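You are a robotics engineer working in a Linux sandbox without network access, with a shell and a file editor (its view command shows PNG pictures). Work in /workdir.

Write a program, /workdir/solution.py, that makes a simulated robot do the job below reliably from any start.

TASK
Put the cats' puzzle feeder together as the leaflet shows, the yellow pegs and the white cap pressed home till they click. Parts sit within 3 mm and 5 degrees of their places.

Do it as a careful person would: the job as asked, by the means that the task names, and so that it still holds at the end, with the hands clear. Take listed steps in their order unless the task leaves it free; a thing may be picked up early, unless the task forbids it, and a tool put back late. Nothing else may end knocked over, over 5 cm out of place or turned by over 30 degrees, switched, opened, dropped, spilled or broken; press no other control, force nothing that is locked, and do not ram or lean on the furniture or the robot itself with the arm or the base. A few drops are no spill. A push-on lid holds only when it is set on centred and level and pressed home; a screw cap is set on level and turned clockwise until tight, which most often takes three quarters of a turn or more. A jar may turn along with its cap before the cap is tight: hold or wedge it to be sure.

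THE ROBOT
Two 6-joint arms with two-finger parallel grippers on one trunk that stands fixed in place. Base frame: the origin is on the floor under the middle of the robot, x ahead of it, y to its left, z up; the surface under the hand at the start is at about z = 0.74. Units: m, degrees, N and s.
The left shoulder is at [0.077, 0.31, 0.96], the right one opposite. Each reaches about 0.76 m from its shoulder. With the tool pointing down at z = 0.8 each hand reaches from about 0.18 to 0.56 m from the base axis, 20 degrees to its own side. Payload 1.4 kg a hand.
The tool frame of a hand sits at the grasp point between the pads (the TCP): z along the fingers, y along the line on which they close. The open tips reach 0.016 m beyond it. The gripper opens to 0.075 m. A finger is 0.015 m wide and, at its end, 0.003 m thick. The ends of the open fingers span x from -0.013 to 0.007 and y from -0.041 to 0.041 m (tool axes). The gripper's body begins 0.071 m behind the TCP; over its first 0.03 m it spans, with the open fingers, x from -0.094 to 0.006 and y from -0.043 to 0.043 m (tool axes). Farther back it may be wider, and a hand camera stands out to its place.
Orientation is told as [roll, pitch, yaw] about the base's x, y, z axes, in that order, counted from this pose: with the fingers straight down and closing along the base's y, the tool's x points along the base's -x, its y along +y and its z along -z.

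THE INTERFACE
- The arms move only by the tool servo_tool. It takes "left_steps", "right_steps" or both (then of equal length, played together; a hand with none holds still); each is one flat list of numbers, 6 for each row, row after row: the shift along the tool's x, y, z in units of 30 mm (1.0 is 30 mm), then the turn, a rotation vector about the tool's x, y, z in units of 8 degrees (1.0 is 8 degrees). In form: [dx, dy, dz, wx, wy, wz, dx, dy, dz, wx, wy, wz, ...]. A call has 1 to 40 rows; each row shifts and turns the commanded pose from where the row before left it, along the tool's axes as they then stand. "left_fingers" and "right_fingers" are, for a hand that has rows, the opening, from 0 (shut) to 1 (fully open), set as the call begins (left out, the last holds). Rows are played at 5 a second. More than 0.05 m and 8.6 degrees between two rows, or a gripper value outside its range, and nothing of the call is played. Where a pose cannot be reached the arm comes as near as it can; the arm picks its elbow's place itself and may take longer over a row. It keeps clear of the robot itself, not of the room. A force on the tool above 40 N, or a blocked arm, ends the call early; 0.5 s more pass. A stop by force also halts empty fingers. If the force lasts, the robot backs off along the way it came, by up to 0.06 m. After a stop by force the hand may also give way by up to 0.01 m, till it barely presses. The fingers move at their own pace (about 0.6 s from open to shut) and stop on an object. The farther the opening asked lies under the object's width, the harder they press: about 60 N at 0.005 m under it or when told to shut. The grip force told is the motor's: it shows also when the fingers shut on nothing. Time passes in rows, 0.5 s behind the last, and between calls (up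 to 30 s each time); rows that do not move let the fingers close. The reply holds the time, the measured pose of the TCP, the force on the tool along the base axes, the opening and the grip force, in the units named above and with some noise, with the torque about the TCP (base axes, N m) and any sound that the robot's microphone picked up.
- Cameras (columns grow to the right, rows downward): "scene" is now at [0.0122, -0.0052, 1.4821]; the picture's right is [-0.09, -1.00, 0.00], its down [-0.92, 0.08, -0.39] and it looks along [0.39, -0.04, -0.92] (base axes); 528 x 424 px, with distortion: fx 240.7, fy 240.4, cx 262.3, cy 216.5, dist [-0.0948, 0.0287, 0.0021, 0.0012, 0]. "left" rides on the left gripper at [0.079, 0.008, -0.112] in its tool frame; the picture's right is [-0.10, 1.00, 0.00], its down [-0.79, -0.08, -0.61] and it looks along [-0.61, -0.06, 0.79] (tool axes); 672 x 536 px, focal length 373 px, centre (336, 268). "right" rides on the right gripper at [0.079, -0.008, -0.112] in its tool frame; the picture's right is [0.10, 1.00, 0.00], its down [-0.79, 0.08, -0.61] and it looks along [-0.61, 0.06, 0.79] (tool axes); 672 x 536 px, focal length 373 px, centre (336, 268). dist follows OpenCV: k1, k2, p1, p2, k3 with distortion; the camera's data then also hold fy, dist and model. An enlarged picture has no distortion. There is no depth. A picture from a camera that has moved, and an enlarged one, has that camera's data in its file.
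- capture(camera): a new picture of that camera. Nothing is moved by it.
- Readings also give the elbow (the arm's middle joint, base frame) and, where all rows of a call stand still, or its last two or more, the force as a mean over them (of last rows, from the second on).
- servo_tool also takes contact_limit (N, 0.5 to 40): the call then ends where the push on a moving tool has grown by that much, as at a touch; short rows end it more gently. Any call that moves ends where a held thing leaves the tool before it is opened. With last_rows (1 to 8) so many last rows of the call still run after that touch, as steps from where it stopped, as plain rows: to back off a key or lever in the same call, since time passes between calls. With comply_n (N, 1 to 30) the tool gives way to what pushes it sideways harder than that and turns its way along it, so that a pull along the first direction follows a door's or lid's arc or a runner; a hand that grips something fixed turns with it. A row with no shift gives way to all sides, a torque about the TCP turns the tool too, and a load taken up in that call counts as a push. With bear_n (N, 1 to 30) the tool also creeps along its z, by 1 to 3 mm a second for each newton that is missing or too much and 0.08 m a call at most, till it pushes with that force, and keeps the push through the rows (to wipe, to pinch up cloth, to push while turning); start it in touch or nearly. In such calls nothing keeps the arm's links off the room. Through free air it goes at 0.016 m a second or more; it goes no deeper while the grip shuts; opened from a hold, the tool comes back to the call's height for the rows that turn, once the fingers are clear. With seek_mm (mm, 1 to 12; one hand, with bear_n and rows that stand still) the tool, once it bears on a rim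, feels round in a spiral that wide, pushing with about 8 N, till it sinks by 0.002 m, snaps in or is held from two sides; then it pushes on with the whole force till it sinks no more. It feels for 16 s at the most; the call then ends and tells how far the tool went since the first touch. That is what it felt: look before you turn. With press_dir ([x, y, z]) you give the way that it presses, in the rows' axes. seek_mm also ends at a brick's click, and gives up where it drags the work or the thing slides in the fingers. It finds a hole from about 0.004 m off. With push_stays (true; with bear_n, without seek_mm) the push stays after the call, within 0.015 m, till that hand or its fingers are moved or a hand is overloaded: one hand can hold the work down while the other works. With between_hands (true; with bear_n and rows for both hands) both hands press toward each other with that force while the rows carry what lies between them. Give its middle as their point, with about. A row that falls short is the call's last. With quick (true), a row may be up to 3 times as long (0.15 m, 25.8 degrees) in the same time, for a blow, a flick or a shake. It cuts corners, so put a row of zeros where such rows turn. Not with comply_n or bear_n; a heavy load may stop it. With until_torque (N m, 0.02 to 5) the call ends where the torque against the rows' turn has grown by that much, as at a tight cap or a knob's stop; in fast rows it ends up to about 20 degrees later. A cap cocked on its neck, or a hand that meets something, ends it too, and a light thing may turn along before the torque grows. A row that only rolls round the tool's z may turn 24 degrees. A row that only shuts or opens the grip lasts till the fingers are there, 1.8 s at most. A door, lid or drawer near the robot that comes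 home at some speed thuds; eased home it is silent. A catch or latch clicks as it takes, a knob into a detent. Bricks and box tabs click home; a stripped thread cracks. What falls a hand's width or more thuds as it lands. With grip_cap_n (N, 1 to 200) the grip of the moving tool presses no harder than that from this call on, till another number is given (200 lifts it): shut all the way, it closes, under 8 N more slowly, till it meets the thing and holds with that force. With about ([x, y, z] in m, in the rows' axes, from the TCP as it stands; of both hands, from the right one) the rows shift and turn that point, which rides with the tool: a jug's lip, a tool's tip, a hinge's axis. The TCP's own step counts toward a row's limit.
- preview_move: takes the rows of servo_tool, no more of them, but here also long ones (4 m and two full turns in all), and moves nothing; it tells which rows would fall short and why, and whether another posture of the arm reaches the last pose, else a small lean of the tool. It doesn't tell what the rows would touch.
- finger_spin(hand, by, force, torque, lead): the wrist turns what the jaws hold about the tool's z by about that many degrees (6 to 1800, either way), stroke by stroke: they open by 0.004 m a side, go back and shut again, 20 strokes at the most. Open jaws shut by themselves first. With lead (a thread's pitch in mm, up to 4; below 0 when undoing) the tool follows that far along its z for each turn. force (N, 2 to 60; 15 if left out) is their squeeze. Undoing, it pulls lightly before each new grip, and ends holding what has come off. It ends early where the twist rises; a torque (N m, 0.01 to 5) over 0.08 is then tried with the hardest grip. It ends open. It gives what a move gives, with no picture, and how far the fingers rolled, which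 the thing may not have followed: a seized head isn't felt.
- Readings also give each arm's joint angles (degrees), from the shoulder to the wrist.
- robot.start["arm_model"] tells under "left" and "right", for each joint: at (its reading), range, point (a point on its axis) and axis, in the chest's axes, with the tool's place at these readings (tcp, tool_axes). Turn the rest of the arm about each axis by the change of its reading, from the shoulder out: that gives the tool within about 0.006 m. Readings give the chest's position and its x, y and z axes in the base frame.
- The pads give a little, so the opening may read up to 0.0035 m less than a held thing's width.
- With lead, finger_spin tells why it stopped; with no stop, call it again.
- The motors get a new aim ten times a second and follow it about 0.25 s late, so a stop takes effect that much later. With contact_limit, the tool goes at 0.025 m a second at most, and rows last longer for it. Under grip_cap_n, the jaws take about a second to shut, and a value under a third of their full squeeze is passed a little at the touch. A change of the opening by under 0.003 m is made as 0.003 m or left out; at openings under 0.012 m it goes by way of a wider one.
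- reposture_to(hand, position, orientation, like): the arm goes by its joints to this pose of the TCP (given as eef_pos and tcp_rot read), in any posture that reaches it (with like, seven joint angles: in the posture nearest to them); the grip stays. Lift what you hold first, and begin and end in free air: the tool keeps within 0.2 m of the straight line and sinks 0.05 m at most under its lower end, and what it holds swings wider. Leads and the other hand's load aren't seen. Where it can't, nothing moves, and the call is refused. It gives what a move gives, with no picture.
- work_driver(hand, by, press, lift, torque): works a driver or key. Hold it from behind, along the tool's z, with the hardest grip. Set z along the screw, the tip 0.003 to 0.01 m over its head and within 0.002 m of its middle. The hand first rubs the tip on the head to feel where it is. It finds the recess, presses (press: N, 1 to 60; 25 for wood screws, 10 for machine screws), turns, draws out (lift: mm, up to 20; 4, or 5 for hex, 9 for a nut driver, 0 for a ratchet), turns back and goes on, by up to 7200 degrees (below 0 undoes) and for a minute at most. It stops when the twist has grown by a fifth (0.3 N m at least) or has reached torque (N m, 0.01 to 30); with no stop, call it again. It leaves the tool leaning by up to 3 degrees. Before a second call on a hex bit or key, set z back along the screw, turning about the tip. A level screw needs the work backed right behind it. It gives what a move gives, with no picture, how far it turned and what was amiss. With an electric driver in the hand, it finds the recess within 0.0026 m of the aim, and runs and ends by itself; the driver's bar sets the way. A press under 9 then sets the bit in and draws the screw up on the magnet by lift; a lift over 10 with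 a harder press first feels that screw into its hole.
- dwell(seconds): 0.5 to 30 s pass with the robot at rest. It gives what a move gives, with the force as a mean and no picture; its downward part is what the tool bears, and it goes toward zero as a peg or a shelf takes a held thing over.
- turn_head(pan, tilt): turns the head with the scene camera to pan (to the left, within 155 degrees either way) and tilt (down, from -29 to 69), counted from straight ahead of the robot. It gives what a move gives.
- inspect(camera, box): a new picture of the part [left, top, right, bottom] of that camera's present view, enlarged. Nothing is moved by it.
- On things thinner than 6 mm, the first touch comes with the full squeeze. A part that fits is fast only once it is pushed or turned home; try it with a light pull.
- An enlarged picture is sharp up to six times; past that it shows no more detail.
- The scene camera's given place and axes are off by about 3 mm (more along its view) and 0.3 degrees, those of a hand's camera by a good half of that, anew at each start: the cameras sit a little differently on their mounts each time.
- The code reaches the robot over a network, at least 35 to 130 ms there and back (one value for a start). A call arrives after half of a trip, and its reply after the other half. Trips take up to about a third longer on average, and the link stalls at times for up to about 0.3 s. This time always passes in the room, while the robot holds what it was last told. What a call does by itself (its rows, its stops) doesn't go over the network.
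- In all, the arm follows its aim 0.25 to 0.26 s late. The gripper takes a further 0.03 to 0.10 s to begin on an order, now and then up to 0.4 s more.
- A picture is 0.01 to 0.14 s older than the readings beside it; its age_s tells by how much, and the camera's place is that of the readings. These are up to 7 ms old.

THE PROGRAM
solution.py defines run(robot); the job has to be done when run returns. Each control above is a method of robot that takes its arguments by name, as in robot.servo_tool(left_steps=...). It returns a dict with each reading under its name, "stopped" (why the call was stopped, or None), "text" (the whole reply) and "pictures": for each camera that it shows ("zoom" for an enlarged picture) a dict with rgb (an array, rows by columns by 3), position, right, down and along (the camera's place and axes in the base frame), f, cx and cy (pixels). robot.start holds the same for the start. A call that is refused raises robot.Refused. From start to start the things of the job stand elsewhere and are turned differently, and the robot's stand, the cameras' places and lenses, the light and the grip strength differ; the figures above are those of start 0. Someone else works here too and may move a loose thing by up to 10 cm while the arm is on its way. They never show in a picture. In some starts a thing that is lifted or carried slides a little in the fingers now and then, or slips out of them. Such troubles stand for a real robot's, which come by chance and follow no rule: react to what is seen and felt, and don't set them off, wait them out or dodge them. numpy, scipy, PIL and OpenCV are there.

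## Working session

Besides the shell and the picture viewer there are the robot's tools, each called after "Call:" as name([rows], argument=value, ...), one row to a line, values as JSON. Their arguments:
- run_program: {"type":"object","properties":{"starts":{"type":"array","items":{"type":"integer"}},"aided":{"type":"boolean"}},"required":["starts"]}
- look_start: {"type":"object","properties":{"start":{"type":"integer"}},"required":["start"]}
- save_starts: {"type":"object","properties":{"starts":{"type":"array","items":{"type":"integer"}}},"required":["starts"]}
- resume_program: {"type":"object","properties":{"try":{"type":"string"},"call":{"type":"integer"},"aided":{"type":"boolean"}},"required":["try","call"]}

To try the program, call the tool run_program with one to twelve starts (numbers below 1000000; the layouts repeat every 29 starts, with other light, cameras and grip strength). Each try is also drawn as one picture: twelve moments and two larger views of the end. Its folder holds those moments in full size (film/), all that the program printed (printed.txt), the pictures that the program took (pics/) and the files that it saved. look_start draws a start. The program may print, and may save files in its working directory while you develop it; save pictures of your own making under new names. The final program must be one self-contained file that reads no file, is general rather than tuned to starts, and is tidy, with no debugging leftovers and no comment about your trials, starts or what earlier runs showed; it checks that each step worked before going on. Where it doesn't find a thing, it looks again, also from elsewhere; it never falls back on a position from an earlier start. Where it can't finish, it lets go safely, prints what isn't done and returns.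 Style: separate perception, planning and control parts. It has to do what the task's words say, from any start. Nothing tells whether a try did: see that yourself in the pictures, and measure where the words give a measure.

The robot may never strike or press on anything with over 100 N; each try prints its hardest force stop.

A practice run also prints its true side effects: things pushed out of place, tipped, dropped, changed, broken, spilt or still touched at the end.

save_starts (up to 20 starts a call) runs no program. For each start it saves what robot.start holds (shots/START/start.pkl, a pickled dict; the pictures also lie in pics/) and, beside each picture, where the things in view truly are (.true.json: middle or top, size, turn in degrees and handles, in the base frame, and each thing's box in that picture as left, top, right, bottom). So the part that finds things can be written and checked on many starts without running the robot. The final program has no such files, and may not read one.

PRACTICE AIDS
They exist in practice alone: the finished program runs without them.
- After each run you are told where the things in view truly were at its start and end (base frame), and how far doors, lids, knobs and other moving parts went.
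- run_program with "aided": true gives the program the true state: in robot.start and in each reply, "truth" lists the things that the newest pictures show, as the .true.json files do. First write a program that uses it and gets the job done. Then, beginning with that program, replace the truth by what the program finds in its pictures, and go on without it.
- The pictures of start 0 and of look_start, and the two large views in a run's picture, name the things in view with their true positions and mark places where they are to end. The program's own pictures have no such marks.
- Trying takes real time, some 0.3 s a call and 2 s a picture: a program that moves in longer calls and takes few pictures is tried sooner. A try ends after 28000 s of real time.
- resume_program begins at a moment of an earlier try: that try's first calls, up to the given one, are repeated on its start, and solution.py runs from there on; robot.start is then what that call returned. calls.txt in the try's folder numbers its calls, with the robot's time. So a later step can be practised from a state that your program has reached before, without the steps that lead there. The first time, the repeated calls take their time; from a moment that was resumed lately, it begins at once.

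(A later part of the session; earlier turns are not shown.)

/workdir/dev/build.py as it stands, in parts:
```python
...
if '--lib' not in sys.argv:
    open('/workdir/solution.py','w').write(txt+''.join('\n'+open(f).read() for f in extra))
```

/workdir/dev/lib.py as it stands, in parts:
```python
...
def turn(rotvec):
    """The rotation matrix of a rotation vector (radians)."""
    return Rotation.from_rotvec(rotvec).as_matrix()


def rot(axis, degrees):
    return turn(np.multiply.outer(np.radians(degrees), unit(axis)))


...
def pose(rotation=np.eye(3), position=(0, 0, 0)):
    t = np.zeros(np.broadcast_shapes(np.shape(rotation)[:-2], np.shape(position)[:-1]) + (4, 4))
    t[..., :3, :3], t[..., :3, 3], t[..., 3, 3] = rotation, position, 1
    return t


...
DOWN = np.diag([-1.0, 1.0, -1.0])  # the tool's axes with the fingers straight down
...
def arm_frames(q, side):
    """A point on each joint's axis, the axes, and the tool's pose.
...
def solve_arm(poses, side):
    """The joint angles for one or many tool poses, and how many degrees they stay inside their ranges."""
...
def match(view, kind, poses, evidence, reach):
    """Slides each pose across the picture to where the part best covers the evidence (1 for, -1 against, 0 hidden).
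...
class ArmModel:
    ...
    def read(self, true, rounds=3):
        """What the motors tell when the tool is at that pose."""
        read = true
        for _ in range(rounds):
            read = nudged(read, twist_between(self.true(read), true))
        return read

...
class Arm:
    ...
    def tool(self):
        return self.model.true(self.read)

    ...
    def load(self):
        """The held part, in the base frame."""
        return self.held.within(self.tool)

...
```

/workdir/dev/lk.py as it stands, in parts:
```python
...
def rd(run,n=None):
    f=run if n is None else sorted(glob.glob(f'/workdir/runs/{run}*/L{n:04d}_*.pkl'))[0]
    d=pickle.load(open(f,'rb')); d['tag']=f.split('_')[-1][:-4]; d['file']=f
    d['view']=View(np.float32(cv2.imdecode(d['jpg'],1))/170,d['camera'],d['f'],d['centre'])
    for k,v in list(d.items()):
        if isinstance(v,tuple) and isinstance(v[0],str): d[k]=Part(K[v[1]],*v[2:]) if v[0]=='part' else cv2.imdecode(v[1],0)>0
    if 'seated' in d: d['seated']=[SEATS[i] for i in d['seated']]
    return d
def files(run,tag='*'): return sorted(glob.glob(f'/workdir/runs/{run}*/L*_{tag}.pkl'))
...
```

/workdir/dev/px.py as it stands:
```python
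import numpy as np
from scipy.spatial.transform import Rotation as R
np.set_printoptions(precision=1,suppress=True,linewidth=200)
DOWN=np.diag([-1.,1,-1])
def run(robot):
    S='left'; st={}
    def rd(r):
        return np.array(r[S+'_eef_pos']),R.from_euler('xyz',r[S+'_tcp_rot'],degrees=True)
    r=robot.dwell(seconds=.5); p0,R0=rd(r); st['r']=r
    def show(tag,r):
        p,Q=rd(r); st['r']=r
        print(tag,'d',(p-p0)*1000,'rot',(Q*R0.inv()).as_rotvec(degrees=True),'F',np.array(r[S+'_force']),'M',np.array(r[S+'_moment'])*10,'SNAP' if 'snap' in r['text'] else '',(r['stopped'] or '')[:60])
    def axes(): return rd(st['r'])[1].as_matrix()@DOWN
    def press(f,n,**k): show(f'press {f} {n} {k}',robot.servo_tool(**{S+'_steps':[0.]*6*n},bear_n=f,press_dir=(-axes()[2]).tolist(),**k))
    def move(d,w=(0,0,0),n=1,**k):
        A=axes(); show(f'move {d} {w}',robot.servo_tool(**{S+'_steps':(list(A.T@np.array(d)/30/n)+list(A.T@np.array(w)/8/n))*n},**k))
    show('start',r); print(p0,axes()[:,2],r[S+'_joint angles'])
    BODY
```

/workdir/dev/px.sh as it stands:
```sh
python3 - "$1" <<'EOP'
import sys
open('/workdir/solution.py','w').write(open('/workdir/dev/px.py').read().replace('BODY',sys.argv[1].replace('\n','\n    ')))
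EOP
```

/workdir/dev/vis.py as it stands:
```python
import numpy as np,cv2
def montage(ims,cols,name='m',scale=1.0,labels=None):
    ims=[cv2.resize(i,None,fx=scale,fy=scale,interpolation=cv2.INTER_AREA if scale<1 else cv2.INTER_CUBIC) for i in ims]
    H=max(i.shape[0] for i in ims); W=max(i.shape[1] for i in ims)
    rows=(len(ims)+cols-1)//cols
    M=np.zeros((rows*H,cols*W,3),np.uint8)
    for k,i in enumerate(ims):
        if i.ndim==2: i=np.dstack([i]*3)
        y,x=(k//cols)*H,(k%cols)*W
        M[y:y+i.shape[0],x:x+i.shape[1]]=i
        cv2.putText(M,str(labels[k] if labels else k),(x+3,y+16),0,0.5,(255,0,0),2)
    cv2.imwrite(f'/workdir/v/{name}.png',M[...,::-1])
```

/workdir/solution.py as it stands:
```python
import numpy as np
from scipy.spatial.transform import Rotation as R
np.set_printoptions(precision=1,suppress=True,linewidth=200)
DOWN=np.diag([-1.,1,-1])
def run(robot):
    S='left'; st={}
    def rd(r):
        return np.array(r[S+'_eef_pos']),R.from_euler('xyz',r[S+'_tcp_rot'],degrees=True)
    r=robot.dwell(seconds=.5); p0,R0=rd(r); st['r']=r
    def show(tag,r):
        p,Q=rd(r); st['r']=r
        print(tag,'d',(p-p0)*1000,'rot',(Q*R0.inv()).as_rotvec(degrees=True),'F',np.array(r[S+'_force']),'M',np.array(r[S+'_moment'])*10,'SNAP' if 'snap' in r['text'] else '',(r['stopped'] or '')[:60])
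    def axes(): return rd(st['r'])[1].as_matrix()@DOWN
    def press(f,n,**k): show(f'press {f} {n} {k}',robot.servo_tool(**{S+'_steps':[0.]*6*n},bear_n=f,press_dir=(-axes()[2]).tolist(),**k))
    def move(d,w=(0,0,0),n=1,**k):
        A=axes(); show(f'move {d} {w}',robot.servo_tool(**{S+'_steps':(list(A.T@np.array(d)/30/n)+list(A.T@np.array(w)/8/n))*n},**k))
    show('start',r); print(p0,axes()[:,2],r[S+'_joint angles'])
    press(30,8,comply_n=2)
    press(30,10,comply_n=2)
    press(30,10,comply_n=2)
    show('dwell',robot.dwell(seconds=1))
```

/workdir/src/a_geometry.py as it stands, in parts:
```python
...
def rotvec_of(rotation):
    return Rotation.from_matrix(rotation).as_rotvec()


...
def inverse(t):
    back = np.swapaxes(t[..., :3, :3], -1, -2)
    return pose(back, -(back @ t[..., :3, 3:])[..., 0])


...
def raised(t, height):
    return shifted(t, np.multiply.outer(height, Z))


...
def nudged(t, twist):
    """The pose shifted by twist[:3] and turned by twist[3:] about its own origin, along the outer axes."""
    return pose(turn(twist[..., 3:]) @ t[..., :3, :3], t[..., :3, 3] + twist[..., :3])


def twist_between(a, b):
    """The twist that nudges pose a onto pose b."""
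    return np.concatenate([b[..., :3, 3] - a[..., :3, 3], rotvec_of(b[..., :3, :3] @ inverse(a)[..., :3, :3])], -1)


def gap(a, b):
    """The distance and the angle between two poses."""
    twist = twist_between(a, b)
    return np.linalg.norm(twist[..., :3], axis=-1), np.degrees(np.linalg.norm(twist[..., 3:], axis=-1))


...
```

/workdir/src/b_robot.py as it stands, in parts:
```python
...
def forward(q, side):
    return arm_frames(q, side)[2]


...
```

Call:
resume_program(try="034_start21", call=513, aided=true)

```text
start 21: the program ran to its end; ended at 612 s after 5 calls; force stops 0; side effects: pf peg4 is still touched; picture: runs/036_start21/film.png
truly, at the start (base frame, m): puzzle board middle [0.513, -0.135, 0.773], turned 33.0 degrees; treat cup middle [0.457, 0.111, 0.764], turned 150.0 degrees; cup lid middle [0.325, 0.248, 0.754], turned -156.0 degrees; treat cup middle [0.47, 0.324, 0.758], turned 167.0 degrees; cup lid middle [0.584, 0.325, 0.754], turned 173.0 degrees; treat cup middle [0.615, 0.129, 0.764], turned -92.0 degrees; cup lid middle [0.539, 0.191, 0.76], turned -121.0 degrees; paw tunnel middle [0.671, -0.572, 0.771], turned 45.0 degrees; paddle spinner middle [0.508, -0.533, 0.76], turned -49.0 degrees; puzzle peg middle [0.38, -0.396, 0.747], turned -68.0 degrees; puzzle peg middle [0.645, -0.474, 0.753], turned 106.0 degrees; puzzle peg middle [0.607, -0.403, 0.747], turned 60.0 degrees; puzzle peg middle [0.645, -0.427, 0.753], turned -158.0 degrees; axle cap middle [0.429, -0.527, 0.755], turned -4.0 degrees; spinner board middle [0.526, -0.499, 0.75], turned -94.0 degrees; cup board middle [0.533, 0.171, 0.743], turned -92.0 degrees
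truly, at the end (base frame, m): puzzle board middle [0.363, -0.047, 0.773], turned -5.0 degrees; treat cup middle [0.368, 0.008, 0.77], turned 139.0 degrees; cup lid middle [0.368, 0.008, 0.795], turned 173.0 degrees; cup lid middle [0.277, 0.016, 0.795], turned 106.0 degrees; treat cup middle [0.278, 0.016, 0.77], turned -173.0 degrees; paw tunnel middle [0.259, -0.087, 0.784], turned 175.0 degrees; paddle spinner middle [0.508, -0.533, 0.76], turned -49.0 degrees; puzzle peg middle [0.381, -0.122, 0.783], turned -39.0 degrees; puzzle peg middle [0.645, -0.474, 0.753], turned 106.0 degrees; puzzle peg middle [0.606, -0.403, 0.747], turned 59.0 degrees; puzzle peg middle [0.33, -0.12, 0.784], turned -170.0 degrees; axle cap middle [0.428, -0.528, 0.755], turned -4.0 degrees; cup board middle [0.533, 0.171, 0.743], turned -92.0 degrees; spinner board middle [0.525, -0.499, 0.75], turned -94.0 degrees
start d [0. 0. 0.] rot [0. 0. 0.] F [ 0.2 -0.2  1.7] M [ 0.4  0.2 -0.1]  
[ 0.3 -0.1  0.8] [ 0.1 -0.3 -0.9] [56.8, 48.9, 0.0, 72.5, 39.6, 86.7, -12.0]
press 30 8 {'comply_n': 2} d [-0.3 -0.4 -7.8] rot [-0.4 -0.1 -0. ] F [-0.8  2.7 17.3] M [2.1 1.3 0. ]  
press 30 10 {'comply_n': 2} d [  1.1  -5.3 -12.2] rot [-2.5 -0.8  0.4] F [-4.5  6.9 27.2] M [ 2.2  2.8 -0.1]  
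press 30 10 {'comply_n': 2} d [  1.   -2.5 -14.7] rot [-5.2 -2.3  0.5] F [-5.2  7.1 29.3] M [2.9 2.1 0.7] SNAP 
dwell d [  0.9  -2.6 -14.7] rot [-5.3 -2.4  0.5] F [-4.9  7.3 28.8] M [1.9 1.5 0.1]
```

```bash
cd /workdir && bash dev/px.sh "import pickle; out=[]
try: move((0,0,-20),n=6,contact_limit=.5)
except Exception as e: print(e)
r=robot.dwell(seconds=1); show('dw',r); out.append((None,{k:v for k,v in r.items() if k.startswith('left')}))
for d,w in [((0,0,-12),(0,0,0)),((0,0,-12),(0,0,0)),((0,0,0),(-6,0,0)),((0,0,0),(0,-6,0)),((0,0,0),(6,0,0)),((0,0,0),(6,6,0)),((0,8,0),(0,0,0)),((8,0,0),(0,0,0)),((-8,-8,0),(0,0,6)),((0,0,-10),(-6,0,-6))]:
    A=axes(); row=list(A.T@np.array(d)/30)+list(A.T@np.array(w)/8); robot.servo_tool(left_steps=row)
    r=robot.dwell(seconds=.6); show(f'{d} {w}',r); out.append((row,{k:v for k,v in r.items() if k.startswith('left')}))
pickle.dump(out,open('kq.pkl','wb'))"; sed -n 20,86p src/b_robot.py
```

```text
def shoulder(side):
    return np.array([0.06, 0.3 * SIDE[side], 0.96])


def from_shoulder(side, points):
    """The level way from a shoulder to each point."""
    return (points - shoulder(side)) * (1, 1, 0)


def reach_to(side, points):
    return np.linalg.norm(from_shoulder(side, points), axis=-1)


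def arm_frames(q, side):
    """A point on each joint's axis, the axes, and the tool's pose.

    The angles are: the arm's heading, three pitches, the wrist's sideways lean and the hand's spin.
    """
    yaw, lift, elbow, pitch, lean, spin = np.moveaxis(q, -1, 0)
    base = rot(Z, yaw)
    pitched = base @ rot(Y, lift + elbow + pitch - 180)
    leaned = pitched @ rot(X, lean)
    tool = leaned @ rot(Z, spin) @ DOWN
    links = [base[..., 0] * 0 + shoulder(side), base[..., 0] * SHOULDER_OUT, (base @ rot(Y, lift))[..., 2] * UPPER_ARM,
             (base @ rot(Y, lift + elbow - FOREARM_BEND))[..., 2] * FOREARM, -pitched[..., 2] * WRIST, base[..., 0] * 0]
    points = np.cumsum(np.stack(links, -2), -2)
    axes = np.stack([base[..., 2], base[..., 1], base[..., 1], base[..., 1], pitched[..., 0], leaned[..., 2]], -2)
    return points, axes, pose(tool, points[..., 5, :] + tool @ WRIST_TO_TCP)


def forward(q, side):
    return arm_frames(q, side)[2]


def solve_arm(poses, side):
    """The joint angles for one or many tool poses, and how many degrees they stay inside their ranges."""
    poses = np.asarray(poses)
    axes = poses[..., :3, :3]
    centre = poses[..., :3, 3] - axes @ WRIST_TO_TCP - shoulder(side)
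    yaw = np.arctan2(centre[..., 1], centre[..., 0])
    m = axes @ DOWN
    along = np.cos(yaw)[..., None] * m[..., 0, :] + np.sin(yaw)[..., None] * m[..., 1, :]
    across = -np.sin(yaw)[..., None] * m[..., 0, :] + np.cos(yaw)[..., None] * m[..., 1, :]
    lean = np.arcsin(np.clip(-across[..., 2], -1, 1))
    pitch = np.arctan2(along[..., 2], m[..., 2, 2])
    spin = np.arctan2(across[..., 0], across[..., 1])
    out = np.hypot(centre[..., 0], centre[..., 1]) - SHOULDER_OUT + WRIST * np.sin(pitch)
    up = centre[..., 2] + WRIST * np.cos(pitch)
    cosine = (out ** 2 + up ** 2 - UPPER_ARM ** 2 - FOREARM ** 2) / (2 * UPPER_ARM * FOREARM)
    bend = np.arccos(np.clip(cosine, -1, 1))
    lift = np.arctan2(out, up) - np.arctan2(FOREARM * np.sin(bend), UPPER_ARM + FOREARM * np.cos(bend))
    elbow = bend + np.radians(FOREARM_BEND)
    q = np.degrees(np.stack([yaw, lift, elbow, pitch + np.pi - lift - elbow, lean, spin], -1))
    margin = np.minimum(q - JOINT_RANGE[:, 0], JOINT_RANGE[:, 1] - q).min(-1)
    return q, np.minimum(margin, (q[..., 2] - STRAIGHT_ELBOW) / 2 - 100 * np.maximum(cosine - 1, 0))


def box_corners(low, high):
    return np.array(list(itertools.product(*zip(low, high))), float)


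def block(low, high):
    """A box between two corners that are given in millimetres."""
    return box_corners(low, high) / 1000
```

Call:
resume_program(try="034_start21", call=513, aided=true)

```text
start 21: the program ran to its end; ended at 625 s after 23 calls; force stops 0; side effects: pf peg4 is still touched; picture: runs/037_start21/film.png
truly, at the start (base frame, m): puzzle board middle [0.513, -0.135, 0.773], turned 33.0 degrees; treat cup middle [0.457, 0.111, 0.764], turned 150.0 degrees; cup lid middle [0.325, 0.248, 0.754], turned -156.0 degrees; treat cup middle [0.47, 0.324, 0.758], turned 167.0 degrees; cup lid middle [0.584, 0.325, 0.754], turned 173.0 degrees; treat cup middle [0.615, 0.129, 0.764], turned -92.0 degrees; cup lid middle [0.539, 0.191, 0.76], turned -121.0 degrees; paw tunnel middle [0.671, -0.572, 0.771], turned 45.0 degrees; paddle spinner middle [0.508, -0.533, 0.76], turned -49.0 degrees; puzzle peg middle [0.38, -0.396, 0.747], turned -68.0 degrees; puzzle peg middle [0.645, -0.474, 0.753], turned 106.0 degrees; puzzle peg middle [0.607, -0.403, 0.747], turned 60.0 degrees; puzzle peg middle [0.645, -0.427, 0.753], turned -158.0 degrees; axle cap middle [0.429, -0.527, 0.755], turned -4.0 degrees; spinner board middle [0.526, -0.499, 0.75], turned -94.0 degrees; cup board middle [0.533, 0.171, 0.743], turned -92.0 degrees
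truly, at the end (base frame, m): puzzle board middle [0.363, -0.047, 0.773], turned -5.0 degrees; cup lid middle [0.368, 0.008, 0.795], turned 173.0 degrees; cup lid middle [0.277, 0.017, 0.795], turned 106.0 degrees; treat cup middle [0.278, 0.016, 0.77], turned -173.0 degrees; paw tunnel middle [0.259, -0.087, 0.784], turned 175.0 degrees; paddle spinner middle [0.508, -0.533, 0.76], turned -49.0 degrees; puzzle peg middle [0.381, -0.122, 0.783], turned -39.0 degrees; puzzle peg middle [0.645, -0.474, 0.753], turned 106.0 degrees; puzzle peg middle [0.606, -0.403, 0.747], turned 59.0 degrees; puzzle peg middle [0.329, -0.118, 0.787], turned -163.0 degrees; axle cap middle [0.428, -0.528, 0.755], turned -4.0 degrees; cup board middle [0.533, 0.171, 0.743], turned -92.0 degrees; spinner board middle [0.525, -0.499, 0.75], turned -94.0 degrees
start d [0. 0. 0.] rot [0. 0. 0.] F [ 0.2 -0.2  1.7] M [ 0.4  0.2 -0.1]  
[ 0.3 -0.1  0.8] [ 0.1 -0.3 -0.9] [56.8, 48.9, 0.0, 72.5, 39.6, 86.7, -12.0]
move (0, 0, -20) (0, 0, 0) d [-0.3  0.   3.1] rot [ 0.2  0.2 -0. ] F [ 1.6 -0.9 -0.9] M [0.3 0.5 0. ]  stopped in row 2 (left hand): the force on the tool changed 
dw d [-0.2  0.1  1.3] rot [ 0.2  0.2 -0. ] F [-0.6  0.3  0. ] M [-0.4 -0.6  0.2]  
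(0, 0, -12) (0, 0, 0) d [-0.1 -0.2 -0.8] rot [-0.   0.1 -0. ] F [ 0.  -0.8  3.5] M [1.2 0.5 0.2]  
(0, 0, -12) (0, 0, 0) d [ 0.1  0.  -2.5] rot [-0.1  0.1 -0. ] F [-0.4  0.3  8.1] M [1.4 0.7 0.4]  
(0, 0, 0) (-6, 0, 0) d [-0.5  3.1 -6.1] rot [-5.3  0.4  0.3] F [-0.8  2.5  7.4] M [1.4 0.6 0. ]  
(0, 0, 0) (0, -6, 0) d [-4.3  3.2 -6.6] rot [-5.4 -4.6 -0.1] F [-1.9  2.4  7.3] M [1.3 1.9 0.1]  
(0, 0, 0) (6, 0, 0) d [-3.8  0.3 -5.7] rot [-0.7 -5.  -0.4] F [-3.3  3.1  7.6] M [ 0.4  1.4 -0.3]  
(0, 0, 0) (6, 6, 0) d [ 0.1 -4.  -4.9] rot [ 5.1 -0.3 -0.7] F [-3.4  2.6  6.1] M [0.3 0.2 0.4]  
(0, 8, 0) (0, 0, 0) d [ 0.3 -2.4 -4.9] rot [ 3.9 -0.4 -0.9] F [-0.3 -1.2  4.4] M [0.7 0.2 0.3]  
(8, 0, 0) (0, 0, 0) d [ 1.7 -2.2 -4.9] rot [ 3.7  0.5 -1.1] F [-3.5  2.   5.5] M [-0.3  0.2  0.4]  
(-8, -8, 0) (0, 0, 6) d [ 0.  -3.9 -4.8] rot [4.3 0.3 4.8] F [-2.3  2.   5.3] M [ 0.   0.6 -0.2]  
(0, 0, -10) (-6, 0, -6) d [-0.6 -0.4 -6.3] rot [-0.2 -0.2 -0.2] F [-1.5  0.8 10. ] M [1.5 0.9 0.7]
```

```bash
cd /workdir/dev && cat > kq.py <<'EOF'
from lib import *
import pickle
np.set_printoptions(precision=2,suppress=True,linewidth=200)
out=pickle.load(open('../runs/037_start21/kq.pkl','rb'))
def T(r):
    a,b,c=r['left_tcp_rot']; return pose(rot(Z,c)@rot(Y,b)@rot(X,a)@DOWN,r['left_eef_pos'])
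cmd=T(out[0][1]); A=[];B=[]
for row,r in out:
    if row is not None: cmd=cmd@pose(turn(np.radians(np.array(row[3:])*8)),np.array(row[:3])*.03)
    q=solve_arm(T(r),'left')[0]; qc=solve_arm(cmd,'left')[0]; P,ax,tool=arm_frames(q,'left')
    J=np.c_[np.cross(ax,tool[:3,3]-P),ax]; tau=-J@np.r_[r['left_force'],r['left_moment']]
    print('dq',qc-q,'tau',tau); A.append(np.radians(qc-q)); B.append(tau)
A=np.array(A);B=np.array(B)
for j in range(6): print(j,np.polyfit(A[:,j],B[:,j],1),np.corrcoef(A[:,j],B[:,j])[0,1].round(2))
print(J)
EOF
python3 kq.py; grep -n "class ArmModel" -A62 ../src/f_hands.py
```

```text
dq [0. 0. 0. 0. 0. 0.] tau [ 0.15 -0.02 -0.12 -0.07  0.02 -0.03]
dq [-0.01  0.91  0.67 -1.38  0.04 -0.01] tau [ 0.2   1.64  1.06  0.17  0.05 -0.03]
dq [-0.05  1.92  1.28 -2.9   0.08  0.02] tau [ 0.04  3.64  1.95  0.04  0.   -0.05]
dq [-0.14  1.7   1.2  -3.49 -0.11 -0.12] tau [-0.35  2.98  1.13 -0.34 -0.07 -0.01]
dq [-0.05  1.87  1.09 -4.05  0.64 -0.47] tau [ 0.13  2.78  0.88 -0.44  0.11 -0.08]
dq [-0.05  2.25  0.08 -2.1   1.07 -0.38] tau [ 0.57  2.85  0.6  -0.76  0.2  -0.07]
dq [ 0.18  1.56  1.16 -1.62  0.11 -0.09] tau [ 0.68  2.3   0.37 -0.89  0.18 -0.13]
dq [ 0.36  1.36  1.46 -0.62  0.66 -0.25] tau [ 0.42  2.17  1.38  0.25  0.09 -0.05]
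dq [ 0.68  1.89  0.53 -0.63  1.5  -0.64] tau [ 0.88  2.12  0.39 -0.73  0.31 -0.16]
dq [-0.07  2.1   0.23 -0.85  1.    0.39] tau [ 0.44  2.08  0.49 -0.63  0.16 -0.04]
dq [ 0.21  2.8   1.19 -3.4  -0.48 -0.52] tau [ 0.34  4.37  2.12 -0.14  0.11 -0.12]
0 [55.94  0.22] 0.71
1 [77.98  0.18] 0.89
2 [53.16  0.18] 0.71
3 [ 0.59 -0.3 ] 0.04
4 [7.32 0.05] 0.73
5 [ 5.87 -0.05] 0.65
[[ 0.42  0.27 -0.    0.    0.    1.  ]
 [-0.08  0.13 -0.48  0.84  0.55  0.  ]
 [-0.18  0.27 -0.28  0.84  0.55  0.  ]
 [-0.13  0.2  -0.04  0.84  0.55  0.  ]
 [ 0.14  0.09 -0.    0.52 -0.79  0.33]
 [-0.04 -0.02 -0.   -0.13  0.31  0.94]]
10:class ArmModel:
11-    """Learns by how much a tool's true pose differs from what the motors tell (a Kalman filter).
12-
13-    The unknowns are offsets of the joints, the tool and the arm's base, the joints' sag and play under the links'
14-    weight, and a remainder that holds only near the place where it was measured.
15-    """
16-    LASTING = np.r_[[0.04] * 6, [0.003] * 3, [0.02] * 3, [0.004] * 3, [0.02] * 3, 0.003, 0.003, 0.01, 0.01, [0.01] * 3]
17-    LOCAL = np.r_[[0.0015] * 3, [0.005] * 3]
18-    LOCAL_REACH = 0.15
19-    MASSES = np.array([1.4, 1.0, 0.45, 0.4, 0.6])
20-
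21-    def __init__(self, side):
22-        self.side = side
23-        self.state = np.zeros(len(self.LASTING) + 6)
24-        self.covariance = np.diag(np.r_[self.LASTING, self.LOCAL] ** 2)
25-        self.measured_at = np.eye(4)
26-
27-    def design(self, read):
28-        """The tool's twist for each unknown."""
29-        points, axes, _ = arm_frames(solve_arm(read, self.side)[0], self.side)
30-        joints = np.swapaxes(np.concatenate([np.cross(axes, read[..., None, :3, 3] - points), axes], -1), -1, -2)
31-        middles = np.stack([points[..., 1:3, :].mean(-2), points[..., 2:4, :].mean(-2), points[..., 3, :],
32-                            points[..., 4, :], apply(read, (-0.04, 0, -0.11))], -2)
33-        moments = np.triu(np.tile(self.MASSES, (5, 1))) @ middles - np.cumsum(self.MASSES[::-1])[::-1, None] * points[..., 1:, :]
34-        torques = np.sum(np.cross(moments, -9.8 * Z) * axes[..., 1:, :], -1)[..., None, :]
35-        tool, plain = np.zeros(joints.shape), np.broadcast_to(np.eye(6), joints.shape)
36-        tool[..., :3, :3] = tool[..., 3:, 3:] = read[..., :3, :3]
37-        return np.concatenate([joints, tool, plain, joints[..., 1:5] * torques[..., :4],
38-                               joints[..., 3:] * np.tanh(torques[..., 2:] / 0.05), plain], -1)
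39-
40-    def fading(self, read):
41-        """The share of each unknown that holds at a pose: the remainder fades with the way from where it was measured."""
42-        distance, angle = gap(read, self.measured_at)
43-        kept = np.exp(-((distance + 0.002 * angle) / self.LOCAL_REACH) ** 2 / 2)
44-        return np.where(np.arange(len(self.state)) < len(self.LASTING), 1.0, kept[..., None])
45-
46-    def belief(self, read):
47-        """The state and its covariance at a pose."""
48-        fading = self.fading(read)
49-        fresh = np.diag(np.r_[0 * self.LASTING, (1.08 - fading[-1] ** 2) * self.LOCAL ** 2])
50-        return fading * self.state, self.covariance * np.outer(fading, fading) + fresh
51-
52-    def true(self, read):
53-        return nudged(read, (self.design(read) @ (self.fading(read) * self.state)[..., None])[..., 0])
54-
55-    def read(self, true, rounds=3):
56-        """What the motors tell when the tool is at that pose."""
57-        read = true
58-        for _ in range(rounds):
59-            read = nudged(read, twist_between(self.true(read), true))
60-        return read
61-
62-    def spread(self, read, origin):
63-        """The covariance of the tool's twist about an origin."""
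64-        design = about(read[:3, 3], origin) @ self.design(read)
65-        return design @ self.belief(read)[1] @ design.T
66-
67-    def learn(self, read, expected, seen, spread, remaining):
68-        """Takes in that the hand's camera saw a thing elsewhere than expected.
69-
70-        spread and remaining are the covariances of that difference before and after the fit.
71-        """
72-        state, covariance = self.belief(read)
```

```bash
cd /workdir && python3 - <<'EOF'
s=open('dev/px.py').read()
geo=open('src/a_geometry.py').read()+open('src/b_robot.py').read()
open('dev/pxhead.py','w').write(geo)
s=s.replace("    BODY","""    def T(r):
        a,b,c=r[S+'_tcp_rot']; return pose(rot(Z,c)@rot(Y,b)@rot(X,a)@DOWN,r[S+'_eef_pos'])
    q0=solve_arm(T(r),S)[0]; P,ax,tool=arm_frames(q0,S); K=np.array([80,80,80,10,10,10.])
    def ff(f0,f1,n,share=1.,**k):
        dq=np.degrees(np.cross(ax,tool[:3,3]-P)@-Z/K)
        ps=forward(q0+np.linspace(f0,f1,n+1)[:,None]*dq,S)
        if share<1: ps=np.array([blend1(raised(tool,p[2,3]-tool[2,3]),p,share) for p in ps])
        steps=inverse(ps[:-1])@ps[1:]; rows=np.c_[steps[:,:3,3]/.03,np.degrees(rotvec_of(steps[:,:3,:3]))/8]
        print('   aim',(ps[-1]-tool)[:3,3]*1000,gap(ps[-1],tool)[1].round())
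        show(f'ff {f1}',robot.servo_tool(**{S+'_steps':rows.ravel().tolist()},**k))
    def blend1(a,b,s): return nudged(a,s*twist_between(a,b))
    BODY""")
open('dev/px.py','w').write(s)
EOF
cat > dev/px.sh <<'EOF'
python3 - "$1" <<'EOP'
import sys
open('/workdir/solution.py','w').write(open('/workdir/dev/pxhead.py').read()+open('/workdir/dev/px.py').read().replace('BODY',sys.argv[1].replace('\n','\n    ')))
EOP
EOF
bash dev/px.sh "for a in range(0,42,7): ff(a,a+7,3)"
```

```text
(no output)
```

Call:
resume_program(try="034_start21", call=513, aided=true)

```text
start 21: the program ran to its end; ended at 611 s after 7 calls; force stops 0; side effects: pf peg4 is still touched; picture: runs/038_start21/film.png
truly, at the start (base frame, m): puzzle board middle [0.513, -0.135, 0.773], turned 33.0 degrees; treat cup middle [0.457, 0.111, 0.764], turned 150.0 degrees; cup lid middle [0.325, 0.248, 0.754], turned -156.0 degrees; treat cup middle [0.47, 0.324, 0.758], turned 167.0 degrees; cup lid middle [0.584, 0.325, 0.754], turned 173.0 degrees; treat cup middle [0.615, 0.129, 0.764], turned -92.0 degrees; cup lid middle [0.539, 0.191, 0.76], turned -121.0 degrees; paw tunnel middle [0.671, -0.572, 0.771], turned 45.0 degrees; paddle spinner middle [0.508, -0.533, 0.76], turned -49.0 degrees; puzzle peg middle [0.38, -0.396, 0.747], turned -68.0 degrees; puzzle peg middle [0.645, -0.474, 0.753], turned 106.0 degrees; puzzle peg middle [0.607, -0.403, 0.747], turned 60.0 degrees; puzzle peg middle [0.645, -0.427, 0.753], turned -158.0 degrees; axle cap middle [0.429, -0.527, 0.755], turned -4.0 degrees; spinner board middle [0.526, -0.499, 0.75], turned -94.0 degrees; cup board middle [0.533, 0.171, 0.743], turned -92.0 degrees
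truly, at the end (base frame, m): puzzle board middle [0.363, -0.047, 0.773], turned -5.0 degrees; cup lid middle [0.368, 0.008, 0.795], turned 173.0 degrees; cup lid middle [0.277, 0.017, 0.795], turned 106.0 degrees; treat cup middle [0.278, 0.016, 0.77], turned -173.0 degrees; paw tunnel middle [0.259, -0.087, 0.784], turned 175.0 degrees; paddle spinner middle [0.508, -0.533, 0.76], turned -49.0 degrees; puzzle peg middle [0.381, -0.122, 0.783], turned -39.0 degrees; puzzle peg middle [0.645, -0.474, 0.753], turned 106.0 degrees; puzzle peg middle [0.606, -0.403, 0.747], turned 59.0 degrees; puzzle peg middle [0.329, -0.118, 0.783], turned -163.0 degrees; axle cap middle [0.428, -0.528, 0.755], turned -4.0 degrees; cup board middle [0.533, 0.171, 0.743], turned -92.0 degrees; spinner board middle [0.525, -0.499, 0.75], turned -94.0 degrees
start d [0. 0. 0.] rot [0. 0. 0.] F [ 0.2 -0.2  1.7] M [ 0.4  0.2 -0.1]  
[ 0.3 -0.1  0.8] [ 0.1 -0.3 -0.9] [56.8, 48.9, 0.0, 72.5, 39.6, 86.7, -12.0]
   aim [-11.5  17.6 -26.6] 5.0
ff 7 d [-1.5 -0.6 -4.5] rot [ 0.2  0.2 -0.3] F [ 3.8 -3.6  7.2] M [ 0.4  1.  -0.4]  
   aim [-23.8  36.4 -51.1] 11.0
ff 14 d [-0.9  1.3 -6.9] rot [ 0.3  0.6 -0.2] F [ 0.1 -0.6 14.2] M [-0.4 -0.1  0.2]  
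   aim [-36.8  56.4 -73.2] 16.0
ff 21 d [-2.8  1.4 -9.2] rot [ 0.9  0.7 -0.3] F [-1.7  1.3 20.4] M [-1.1  0.5 -0.2]  
   aim [-50.4  77.2 -93. ] 21.0
ff 28 d [ -4.7   4.2 -15.9] rot [ 1.6  1.2 -0.3] F [ 0.6 -2.  25.4] M [-0.5 -0.8  0.1] SNAP 
   aim [ -64.5   98.8 -110.4] 27.0
ff 35 d [ -1.5  -1.1 -10.9] rot [ 0.1  0.5 -0.1] F [-1.2  1.7  4.1] M [0.5 0.2 0.3]  stopped in row 3 (left hand): the arm was blocked; the comma
   aim [ -78.9  120.9 -125.3] 32.0
ff 42 d [ -1.7  -1.2 -11.2] rot [ 0.8  0.7 -0.1] F [ 0.9 -0.6  9.6] M [-0.6 -0.1  0. ]
```

```bash
cd /workdir && python3 - <<'EOF'
import glob,re
for run in ('027','034'):
  for d in sorted(glob.glob(f'/workdir/runs/{run}_start*')):
    L=open(d+'/log.txt').read().split('\n'); out=[]; cur=None
    for l in L:
        m=re.match(r'(\d+) landed (peg|cap) foot-entry \[(.*?)\] miss \[(.*?)\] tilt (.*)',l)
        if m: cur=dict(n=m[1],k=m[2],f=m[3],m=m[4][:-4],t=m[5],d=None,P=False); out.append(cur)
        elif cur is not None and (m:=re.match(r'\d+   depth (.*)',l)): cur['d']=float(m[1])
        elif cur is not None and 'press 30 20' in l: cur['P']=True
    for c in out:
        if c['d'] is not None and c['d']<6.2: print(d[-12:].split('/')[-1],c['n'],c['k'],'[',c['f'],'] miss',c['m'],'tilt',c['t'],'depth',c['d'])
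EOF
grep -n "^CAP\|^PEG" -A2 src/c_things.py | cut -c1-170; grep -n "^AXLE_PIECE" src/c_things.py
```

```text
027_start16 554 peg [ 1.4 -2.3 -2.2 ] miss -0.3 -1.5 tilt 1.56 depth 1.23
027_start16 569 peg [ -0.9 -0.5 -2.4 ] miss -3.1 -0.3 tilt 0.54 depth 0.67
027_start16 640 peg [ -0.9 0.5 -3.7 ] miss -2.4 2.0 tilt 0.81 depth 1.34
027_start17 448 peg [ -1.5 -0.4 -2.1 ] miss -2.1 1.3 tilt 0.96 depth 1.95
027_start19 542 peg [ 0.3 -1.1 -3.4 ] miss -1.8 -2.4 tilt 0.69 depth 1.45
034_start1 514 peg [ -1.2 0.8 -2.4 ] miss -3.0 2.0 tilt 0.31 depth -1.02
034_start10 497 peg [ -0.1 -0.1 -2.2 ] miss -2.1 -0.1 tilt 0.20 depth 1.73
034_start10 891 cap [ 2.2 0.8 -0.9 ] miss 1.1 0.6 tilt 0.27 depth -0.8
34_start1031 496 peg [ -0.6 -0.0 -3.5 ] miss -1.8 1.7 tilt 0.65 depth 1.77
34_start1055 592 peg [ 1.9 -0.2 -2.5 ] miss 1.2 1.3 tilt 0.88 depth 2.11
034_start15 607 peg [ 0.6 1.1 -4.0 ] miss 0.3 -2.4 tilt 3.97 depth 2.29
034_start2 471 peg [ 2.3 0.2 -2.8 ] miss 1.0 1.6 tilt 1.24 depth 2.85
034_start2 542 peg [ 2.8 -1.2 -2.2 ] miss 2.0 0.1 tilt 0.31 depth -0.49
034_start2 770 cap [ 1.4 1.3 -1.7 ] miss -0.9 1.3 tilt 0.26 depth -0.08
034_start23 497 peg [ 2.4 -1.5 -1.9 ] miss 0.6 -1.9 tilt 0.20 depth 0.67
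034_start23 677 peg [ 1.2 -0.7 -4.2 ] miss -0.2 2.0 tilt 0.91 depth 4.02
034_start23 815 cap [ 1.6 -0.8 1.3 ] miss 1.4 -0.1 tilt 0.37 depth -2.13
034_start23 830 cap [ 0.5 -0.2 1.5 ] miss 0.3 0.7 tilt 0.49 depth -1.51
034_start23 845 cap [ 0.6 -1.3 1.5 ] miss 0.4 -0.5 tilt 0.51 depth -4.75
034_start23 860 cap [ -2.1 -0.8 -3.5 ] miss -1.4 -2.6 tilt 0.46 depth 0.78
034_start23 876 cap [ 1.3 0.8 2.1 ] miss 0.9 1.9 tilt 0.51 depth -8.29
034_start23 892 cap [ 1.3 -0.2 2.7 ] miss 0.9 1.1 tilt 0.21 depth -5.08
034_start23 907 cap [ 0.5 -0.5 2.9 ] miss 0.1 0.9 tilt 0.64 depth -7.39
034_start23 922 cap [ -2.0 -1.7 -5.2 ] miss -1.4 -4.1 tilt 0.73 depth 2.24
034_start25 628 peg [ 1.6 1.1 -2.4 ] miss 0.5 2.3 tilt 0.55 depth 0.41
034_start25 643 peg [ 1.1 -2.5 -1.9 ] miss 0.3 -1.5 tilt 0.40 depth 1.25
73:PEG = Kind("peg", [lathe((3.3, -29), (4.5, -27), (4.5, -17)), lathe((8, -17), (7.2, 26.8), (5.2, 29))],
74-           (49, 7, 0.58), 5e-4, 0.012, 0.0015, clicks=True)
75-SPINNER = Kind("spinner", spinner_pieces(), (219, 20, 0.45), 12e-4, 0.040, 0.002,
--
77:CAP = Kind("cap", [lathe((9, -9), (9, 7), (8.4, 8.4), (7, 9))], None, 2e-4, 0.010, 0.0015, clicks=True,
78-           rims=((0.0043, -0.009, -1, 1), (0.009, -0.009, -1, -1), (0.0085, 0.0083, 1, -1)))
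79-KINDS = (CUP, LID, TUNNEL, PEG, SPINNER, CAP)
--
84:PEG_HOLES = [(-0.028, -0.022), (0.024, -0.022), (-0.028, -0.074), (0.024, -0.074)]
85-TUNNEL_HOLES = [(-0.1215, -0.048), (-0.0785, -0.048)]
86-AXLE = (0.098, -0.048)
88:AXLE_PIECE = lathe((4, 26), (4, 65), (3, 66), middle=AXLE, count=16)
```

```bash
cd /workdir && grep -E "PICK cap|landed cap|SETBACK|held cap" runs/034_start23/log.txt | awk '$1>780 && ($1<835 || $1>920)' | cut -c1-150; cd dev; python3 - <<'EOF'
from lk import *
ims=[]
fs=[f for f in files('034_start23','held') if int(f.split('/L')[-1][:4])>795]
ns=[int(f.split('/L')[-1][:4]) for f in fs]; print(ns)
for n in (ns[0],ns[3],ns[4],ns[7],ns[-5],ns[-2]):
    d=rd(fs[ns.index(n)]); im=show(d); cv2.putText(im,str(n),(5,30),0,1,(255,0,0),2); ims.append(im)
montage(ims,3,scale=.7)
EOF
```

```text
795 PICK cap [292.6 -446.7 749.5] t 3.39 merit -0.01 right r0.27 tilt3 spin-17 lean-1 m49 el126 (0, 0, 4, 0, 9, 0, 11, 0, 0) w18+14 scoop0
804   held cap [-0.8 -0.1 0.6 | -0.4 -0.9 -0.3] score 0.86
806   held cap [-0.0 -0.0 0.1 | -0.0 0.5 -0.2] score 0.86
809   held cap [0.0 0.0 0.0 | -0.0 0.1 -0.4] score 0.87
814   held cap [0.0 0.0 -0.1 | -0.1 0.1 -0.2] score 0.87
815 landed cap foot-entry [1.6 -0.8 1.3] miss [1.4 -0.1 0.0] tilt 0.37
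818   held cap [-0.0 -0.0 0.1 | 0.0 -0.3 -0.4] score 0.87
821   held cap [-0.0 0.0 0.0 | 0.1 -0.5 -0.3] score 0.84
824   held cap [0.0 -0.0 -0.0 | 0.2 0.1 -0.5] score 0.87
829   held cap [0.1 -0.0 -0.1 | -0.0 0.3 -0.3] score 0.87
830 landed cap foot-entry [0.5 -0.2 1.5] miss [0.3 0.7 0.0] tilt 0.49
833   held cap [-0.2 0.1 0.2 | 0.1 -0.8 -0.2] score 0.87
921   held cap [0.1 -0.0 -0.1 | -0.1 -0.1 -0.2] score 0.87
922 landed cap foot-entry [-2.0 -1.7 -5.2] miss [-1.4 -4.1 0.0] tilt 0.73
925   held cap [0.1 -0.0 -0.1 | -0.0 -0.1 -0.2] score 0.87
927 SETBACK the cap doesn't go in
938   held cap [0.6 -0.0 -0.9 | -0.1 -2.2 -0.1] score 0.86
955 PICK cap [327.7 -500.3 749.5] t 3.83 merit -0.01 right r0.33 tilt14 spin-7 lean-3 m50 el122 (0, 0, 4, 0, 9, 0, 11, 10, 0) w18+14 scoop0
964   held cap [-3.0 0.1 2.3 | -0.1 5.5 -0.2] score 0.86
967   held cap [0.3 0.0 -0.6 | 0.2 -0.2 -0.3] score 0.86
970   held cap [-0.0 0.0 0.1 | 0.2 0.6 -0.2] score 0.87
975   held cap [-0.1 -0.0 0.2 | -0.0 0.5 -0.1] score 0.86
976 landed cap foot-entry [-0.1 0.6 -4.5] miss [-3.6 -2.2 0.0] tilt 1.08
979   held cap [0.1 0.0 -0.1 | -0.1 0.2 -0.0] score 0.87
[804, 806, 809, 814, 818, 821, 824, 829, 833, 836, 839, 844, 848, 851, 854, 859, 863, 867, 870, 875, 879, 883, 886, 891, 895, 898, 901, 906, 910, 913, 916, 921, 925, 938, 964, 967, 970, 975, 979]
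```

View /workdir/v/m.png

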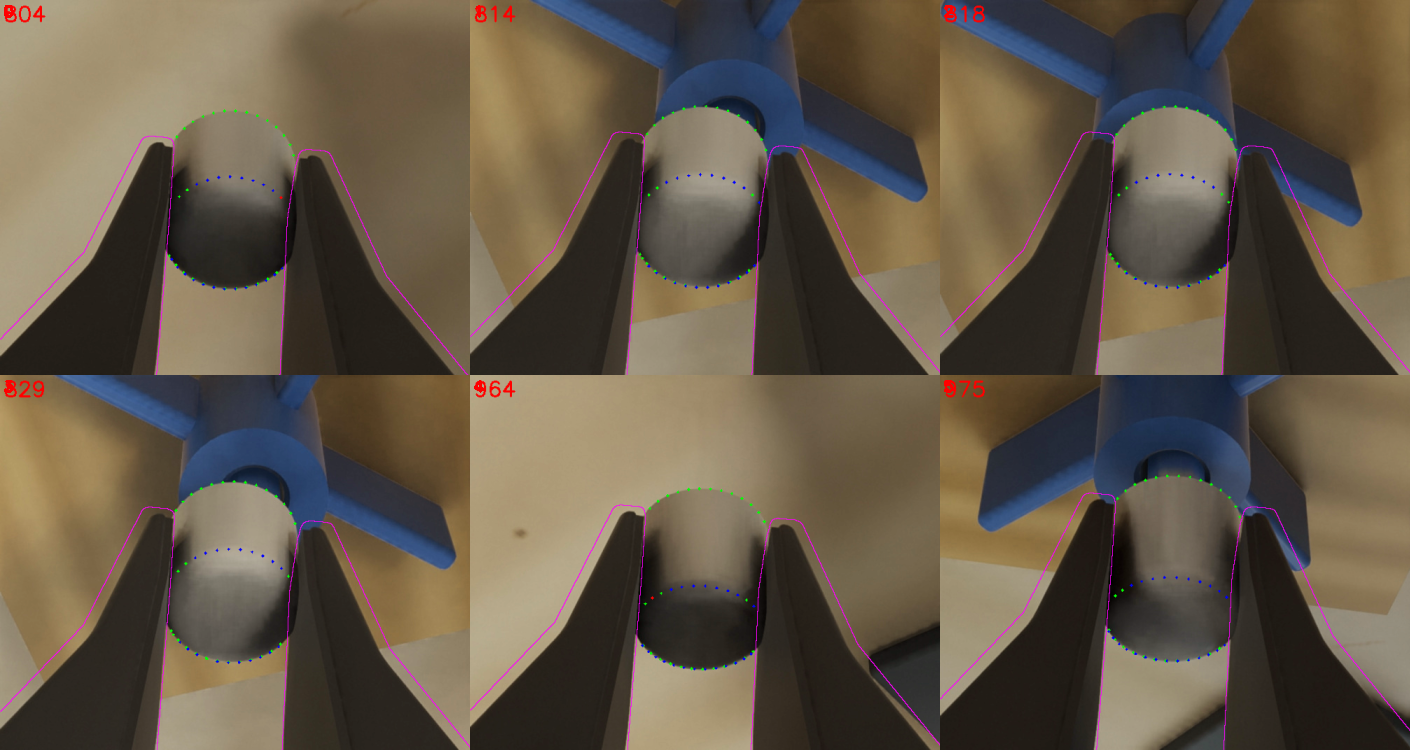

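```bash
cd /workdir && bash dev/px.sh "ff(0,26,7)
for k in range(5):
    move((0,0,-12),n=2)
    if st['r']['stopped']: break
show('dw',robot.dwell(seconds=.5))
ff(0,22,7)
press(30,12)
for k in range(4):
    move((0,0,-12),n=2)
    if st['r']['stopped']: break
show('dw',robot.dwell(seconds=.5))
ff(0,29,7)
show('dw',robot.dwell(seconds=3))
move((0,0,-21),n=6,contact_limit=.5)
show('dw',robot.dwell(seconds=.5))
"
```

```text
(no output)
```

Call:
resume_program(try="034_start21", call=513, aided=true)

```text
start 21: the program ran to its end; ended at 621 s after 14 calls; force stops 0; side effects: pf peg4 is still touched; picture: runs/039_start21/film.png
truly, at the start (base frame, m): puzzle board middle [0.513, -0.135, 0.773], turned 33.0 degrees; treat cup middle [0.457, 0.111, 0.764], turned 150.0 degrees; cup lid middle [0.325, 0.248, 0.754], turned -156.0 degrees; treat cup middle [0.47, 0.324, 0.758], turned 167.0 degrees; cup lid middle [0.584, 0.325, 0.754], turned 173.0 degrees; treat cup middle [0.615, 0.129, 0.764], turned -92.0 degrees; cup lid middle [0.539, 0.191, 0.76], turned -121.0 degrees; paw tunnel middle [0.671, -0.572, 0.771], turned 45.0 degrees; paddle spinner middle [0.508, -0.533, 0.76], turned -49.0 degrees; puzzle peg middle [0.38, -0.396, 0.747], turned -68.0 degrees; puzzle peg middle [0.645, -0.474, 0.753], turned 106.0 degrees; puzzle peg middle [0.607, -0.403, 0.747], turned 60.0 degrees; puzzle peg middle [0.645, -0.427, 0.753], turned -158.0 degrees; axle cap middle [0.429, -0.527, 0.755], turned -4.0 degrees; spinner board middle [0.526, -0.499, 0.75], turned -94.0 degrees; cup board middle [0.533, 0.171, 0.743], turned -92.0 degrees
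truly, at the end (base frame, m): puzzle board middle [0.363, -0.047, 0.773], turned -5.0 degrees; cup lid middle [0.368, 0.008, 0.795], turned 173.0 degrees; cup lid middle [0.277, 0.017, 0.795], turned 106.0 degrees; treat cup middle [0.278, 0.016, 0.77], turned -173.0 degrees; paw tunnel middle [0.259, -0.087, 0.784], turned 175.0 degrees; paddle spinner middle [0.508, -0.533, 0.76], turned -49.0 degrees; puzzle peg middle [0.381, -0.122, 0.783], turned -39.0 degrees; puzzle peg middle [0.645, -0.474, 0.753], turned 106.0 degrees; puzzle peg middle [0.606, -0.403, 0.747], turned 59.0 degrees; puzzle peg middle [0.329, -0.118, 0.783], turned -163.0 degrees; axle cap middle [0.428, -0.528, 0.755], turned -4.0 degrees; cup board middle [0.533, 0.171, 0.743], turned -92.0 degrees; spinner board middle [0.525, -0.499, 0.75], turned -94.0 degrees
start d [0. 0. 0.] rot [0. 0. 0.] F [ 0.2 -0.2  1.7] M [ 0.4  0.2 -0.1]  
[ 0.3 -0.1  0.8] [ 0.1 -0.3 -0.9] [56.8, 48.9, 0.0, 72.5, 39.6, 86.7, -12.0]
   aim [-46.4  71.2 -87.6] 20.0
ff 26 d [ -3.9   3.8 -15.6] rot [ 1.3  1.  -0.3] F [ 1.6 -1.  23.3] M [ 0.3  0.3 -0.3] SNAP 
move (0, 0, -12) (0, 0, 0) d [ -4.2   4.6 -19. ] rot [ 1.1  0.9 -0.2] F [ 0.2 -0.8 27.5] M [0.1 0.1 0. ]  
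move (0, 0, -12) (0, 0, 0) d [ -3.7   4.8 -21.2] rot [ 0.8  0.7 -0.1] F [ 0.8  0.5 30.6] M [ 0.7  0.2 -0.2]  
move (0, 0, -12) (0, 0, 0) d [ -1.1  -0.5 -10.8] rot [-0.8 -0.  -0. ] F [ 0.7 -2.2  2.1] M [-0.1  0.1  0.3]  stopped in row 1 (left hand): the arm was blocked; the comma
dw d [ -0.8  -0.5 -10.7] rot [-0.8 -0.  -0. ] F [-1.4  0.5  2.6] M [-0.3  0.   0.3]  
   aim [-38.7  59.3 -76.2] 17.0
ff 22 d [ -3.7   2.4 -15.5] rot [ 0.3  0.6 -0.2] F [-1.   1.8 22.5] M [-2.  -1.1 -0.2]  
press 30 12 {} d [ -4.2   4.  -21.1] rot [ 0.3  0.6 -0.1] F [-0.9  1.5 29.6] M [ 0.3 -0.1  0.1]  
move (0, 0, -12) (0, 0, 0) d [ -0.8  -0.5 -11.1] rot [-1.5 -0.1  0.2] F [-1.4  0.8  0.6] M [-0.2  0.2 -0.3]  stopped in row 2 (left hand): the arm was blocked; the comma
dw d [ -0.7  -0.6 -11.1] rot [-1.6 -0.1  0.2] F [-1.   2.   2.1] M [-0.2 -0.1 -0.1]  
   aim [-52.4  80.2 -95.6] 22.0
ff 29 d [ -5.5   4.5 -21.6] rot [0.9 1.5 0. ] F [ 1.1  0.2 31.5] M [-1.7 -1.3 -0.3]  
dw d [ -1.2  -1.4 -10.8] rot [-0.7  0.7  0.3] F [-0.2  0.   1.2] M [-0.6  0.  -0.2]  stopped (left hand): the arm was blocked; the commanded pose
move (0, 0, -21) (0, 0, 0) d [ -0.7  -1.5 -10.3] rot [-0.8  0.7  0.3] F [-0.1  0.   0.1] M [-0.4 -0.1  0.2]  stopped in row 1 (left hand): the force on the tool changed 
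dw d [ -0.7  -1.5 -10.4] rot [-0.8  0.7  0.3] F [-0.5  0.3  0.2] M [-0.3  0.  -0.3]
```

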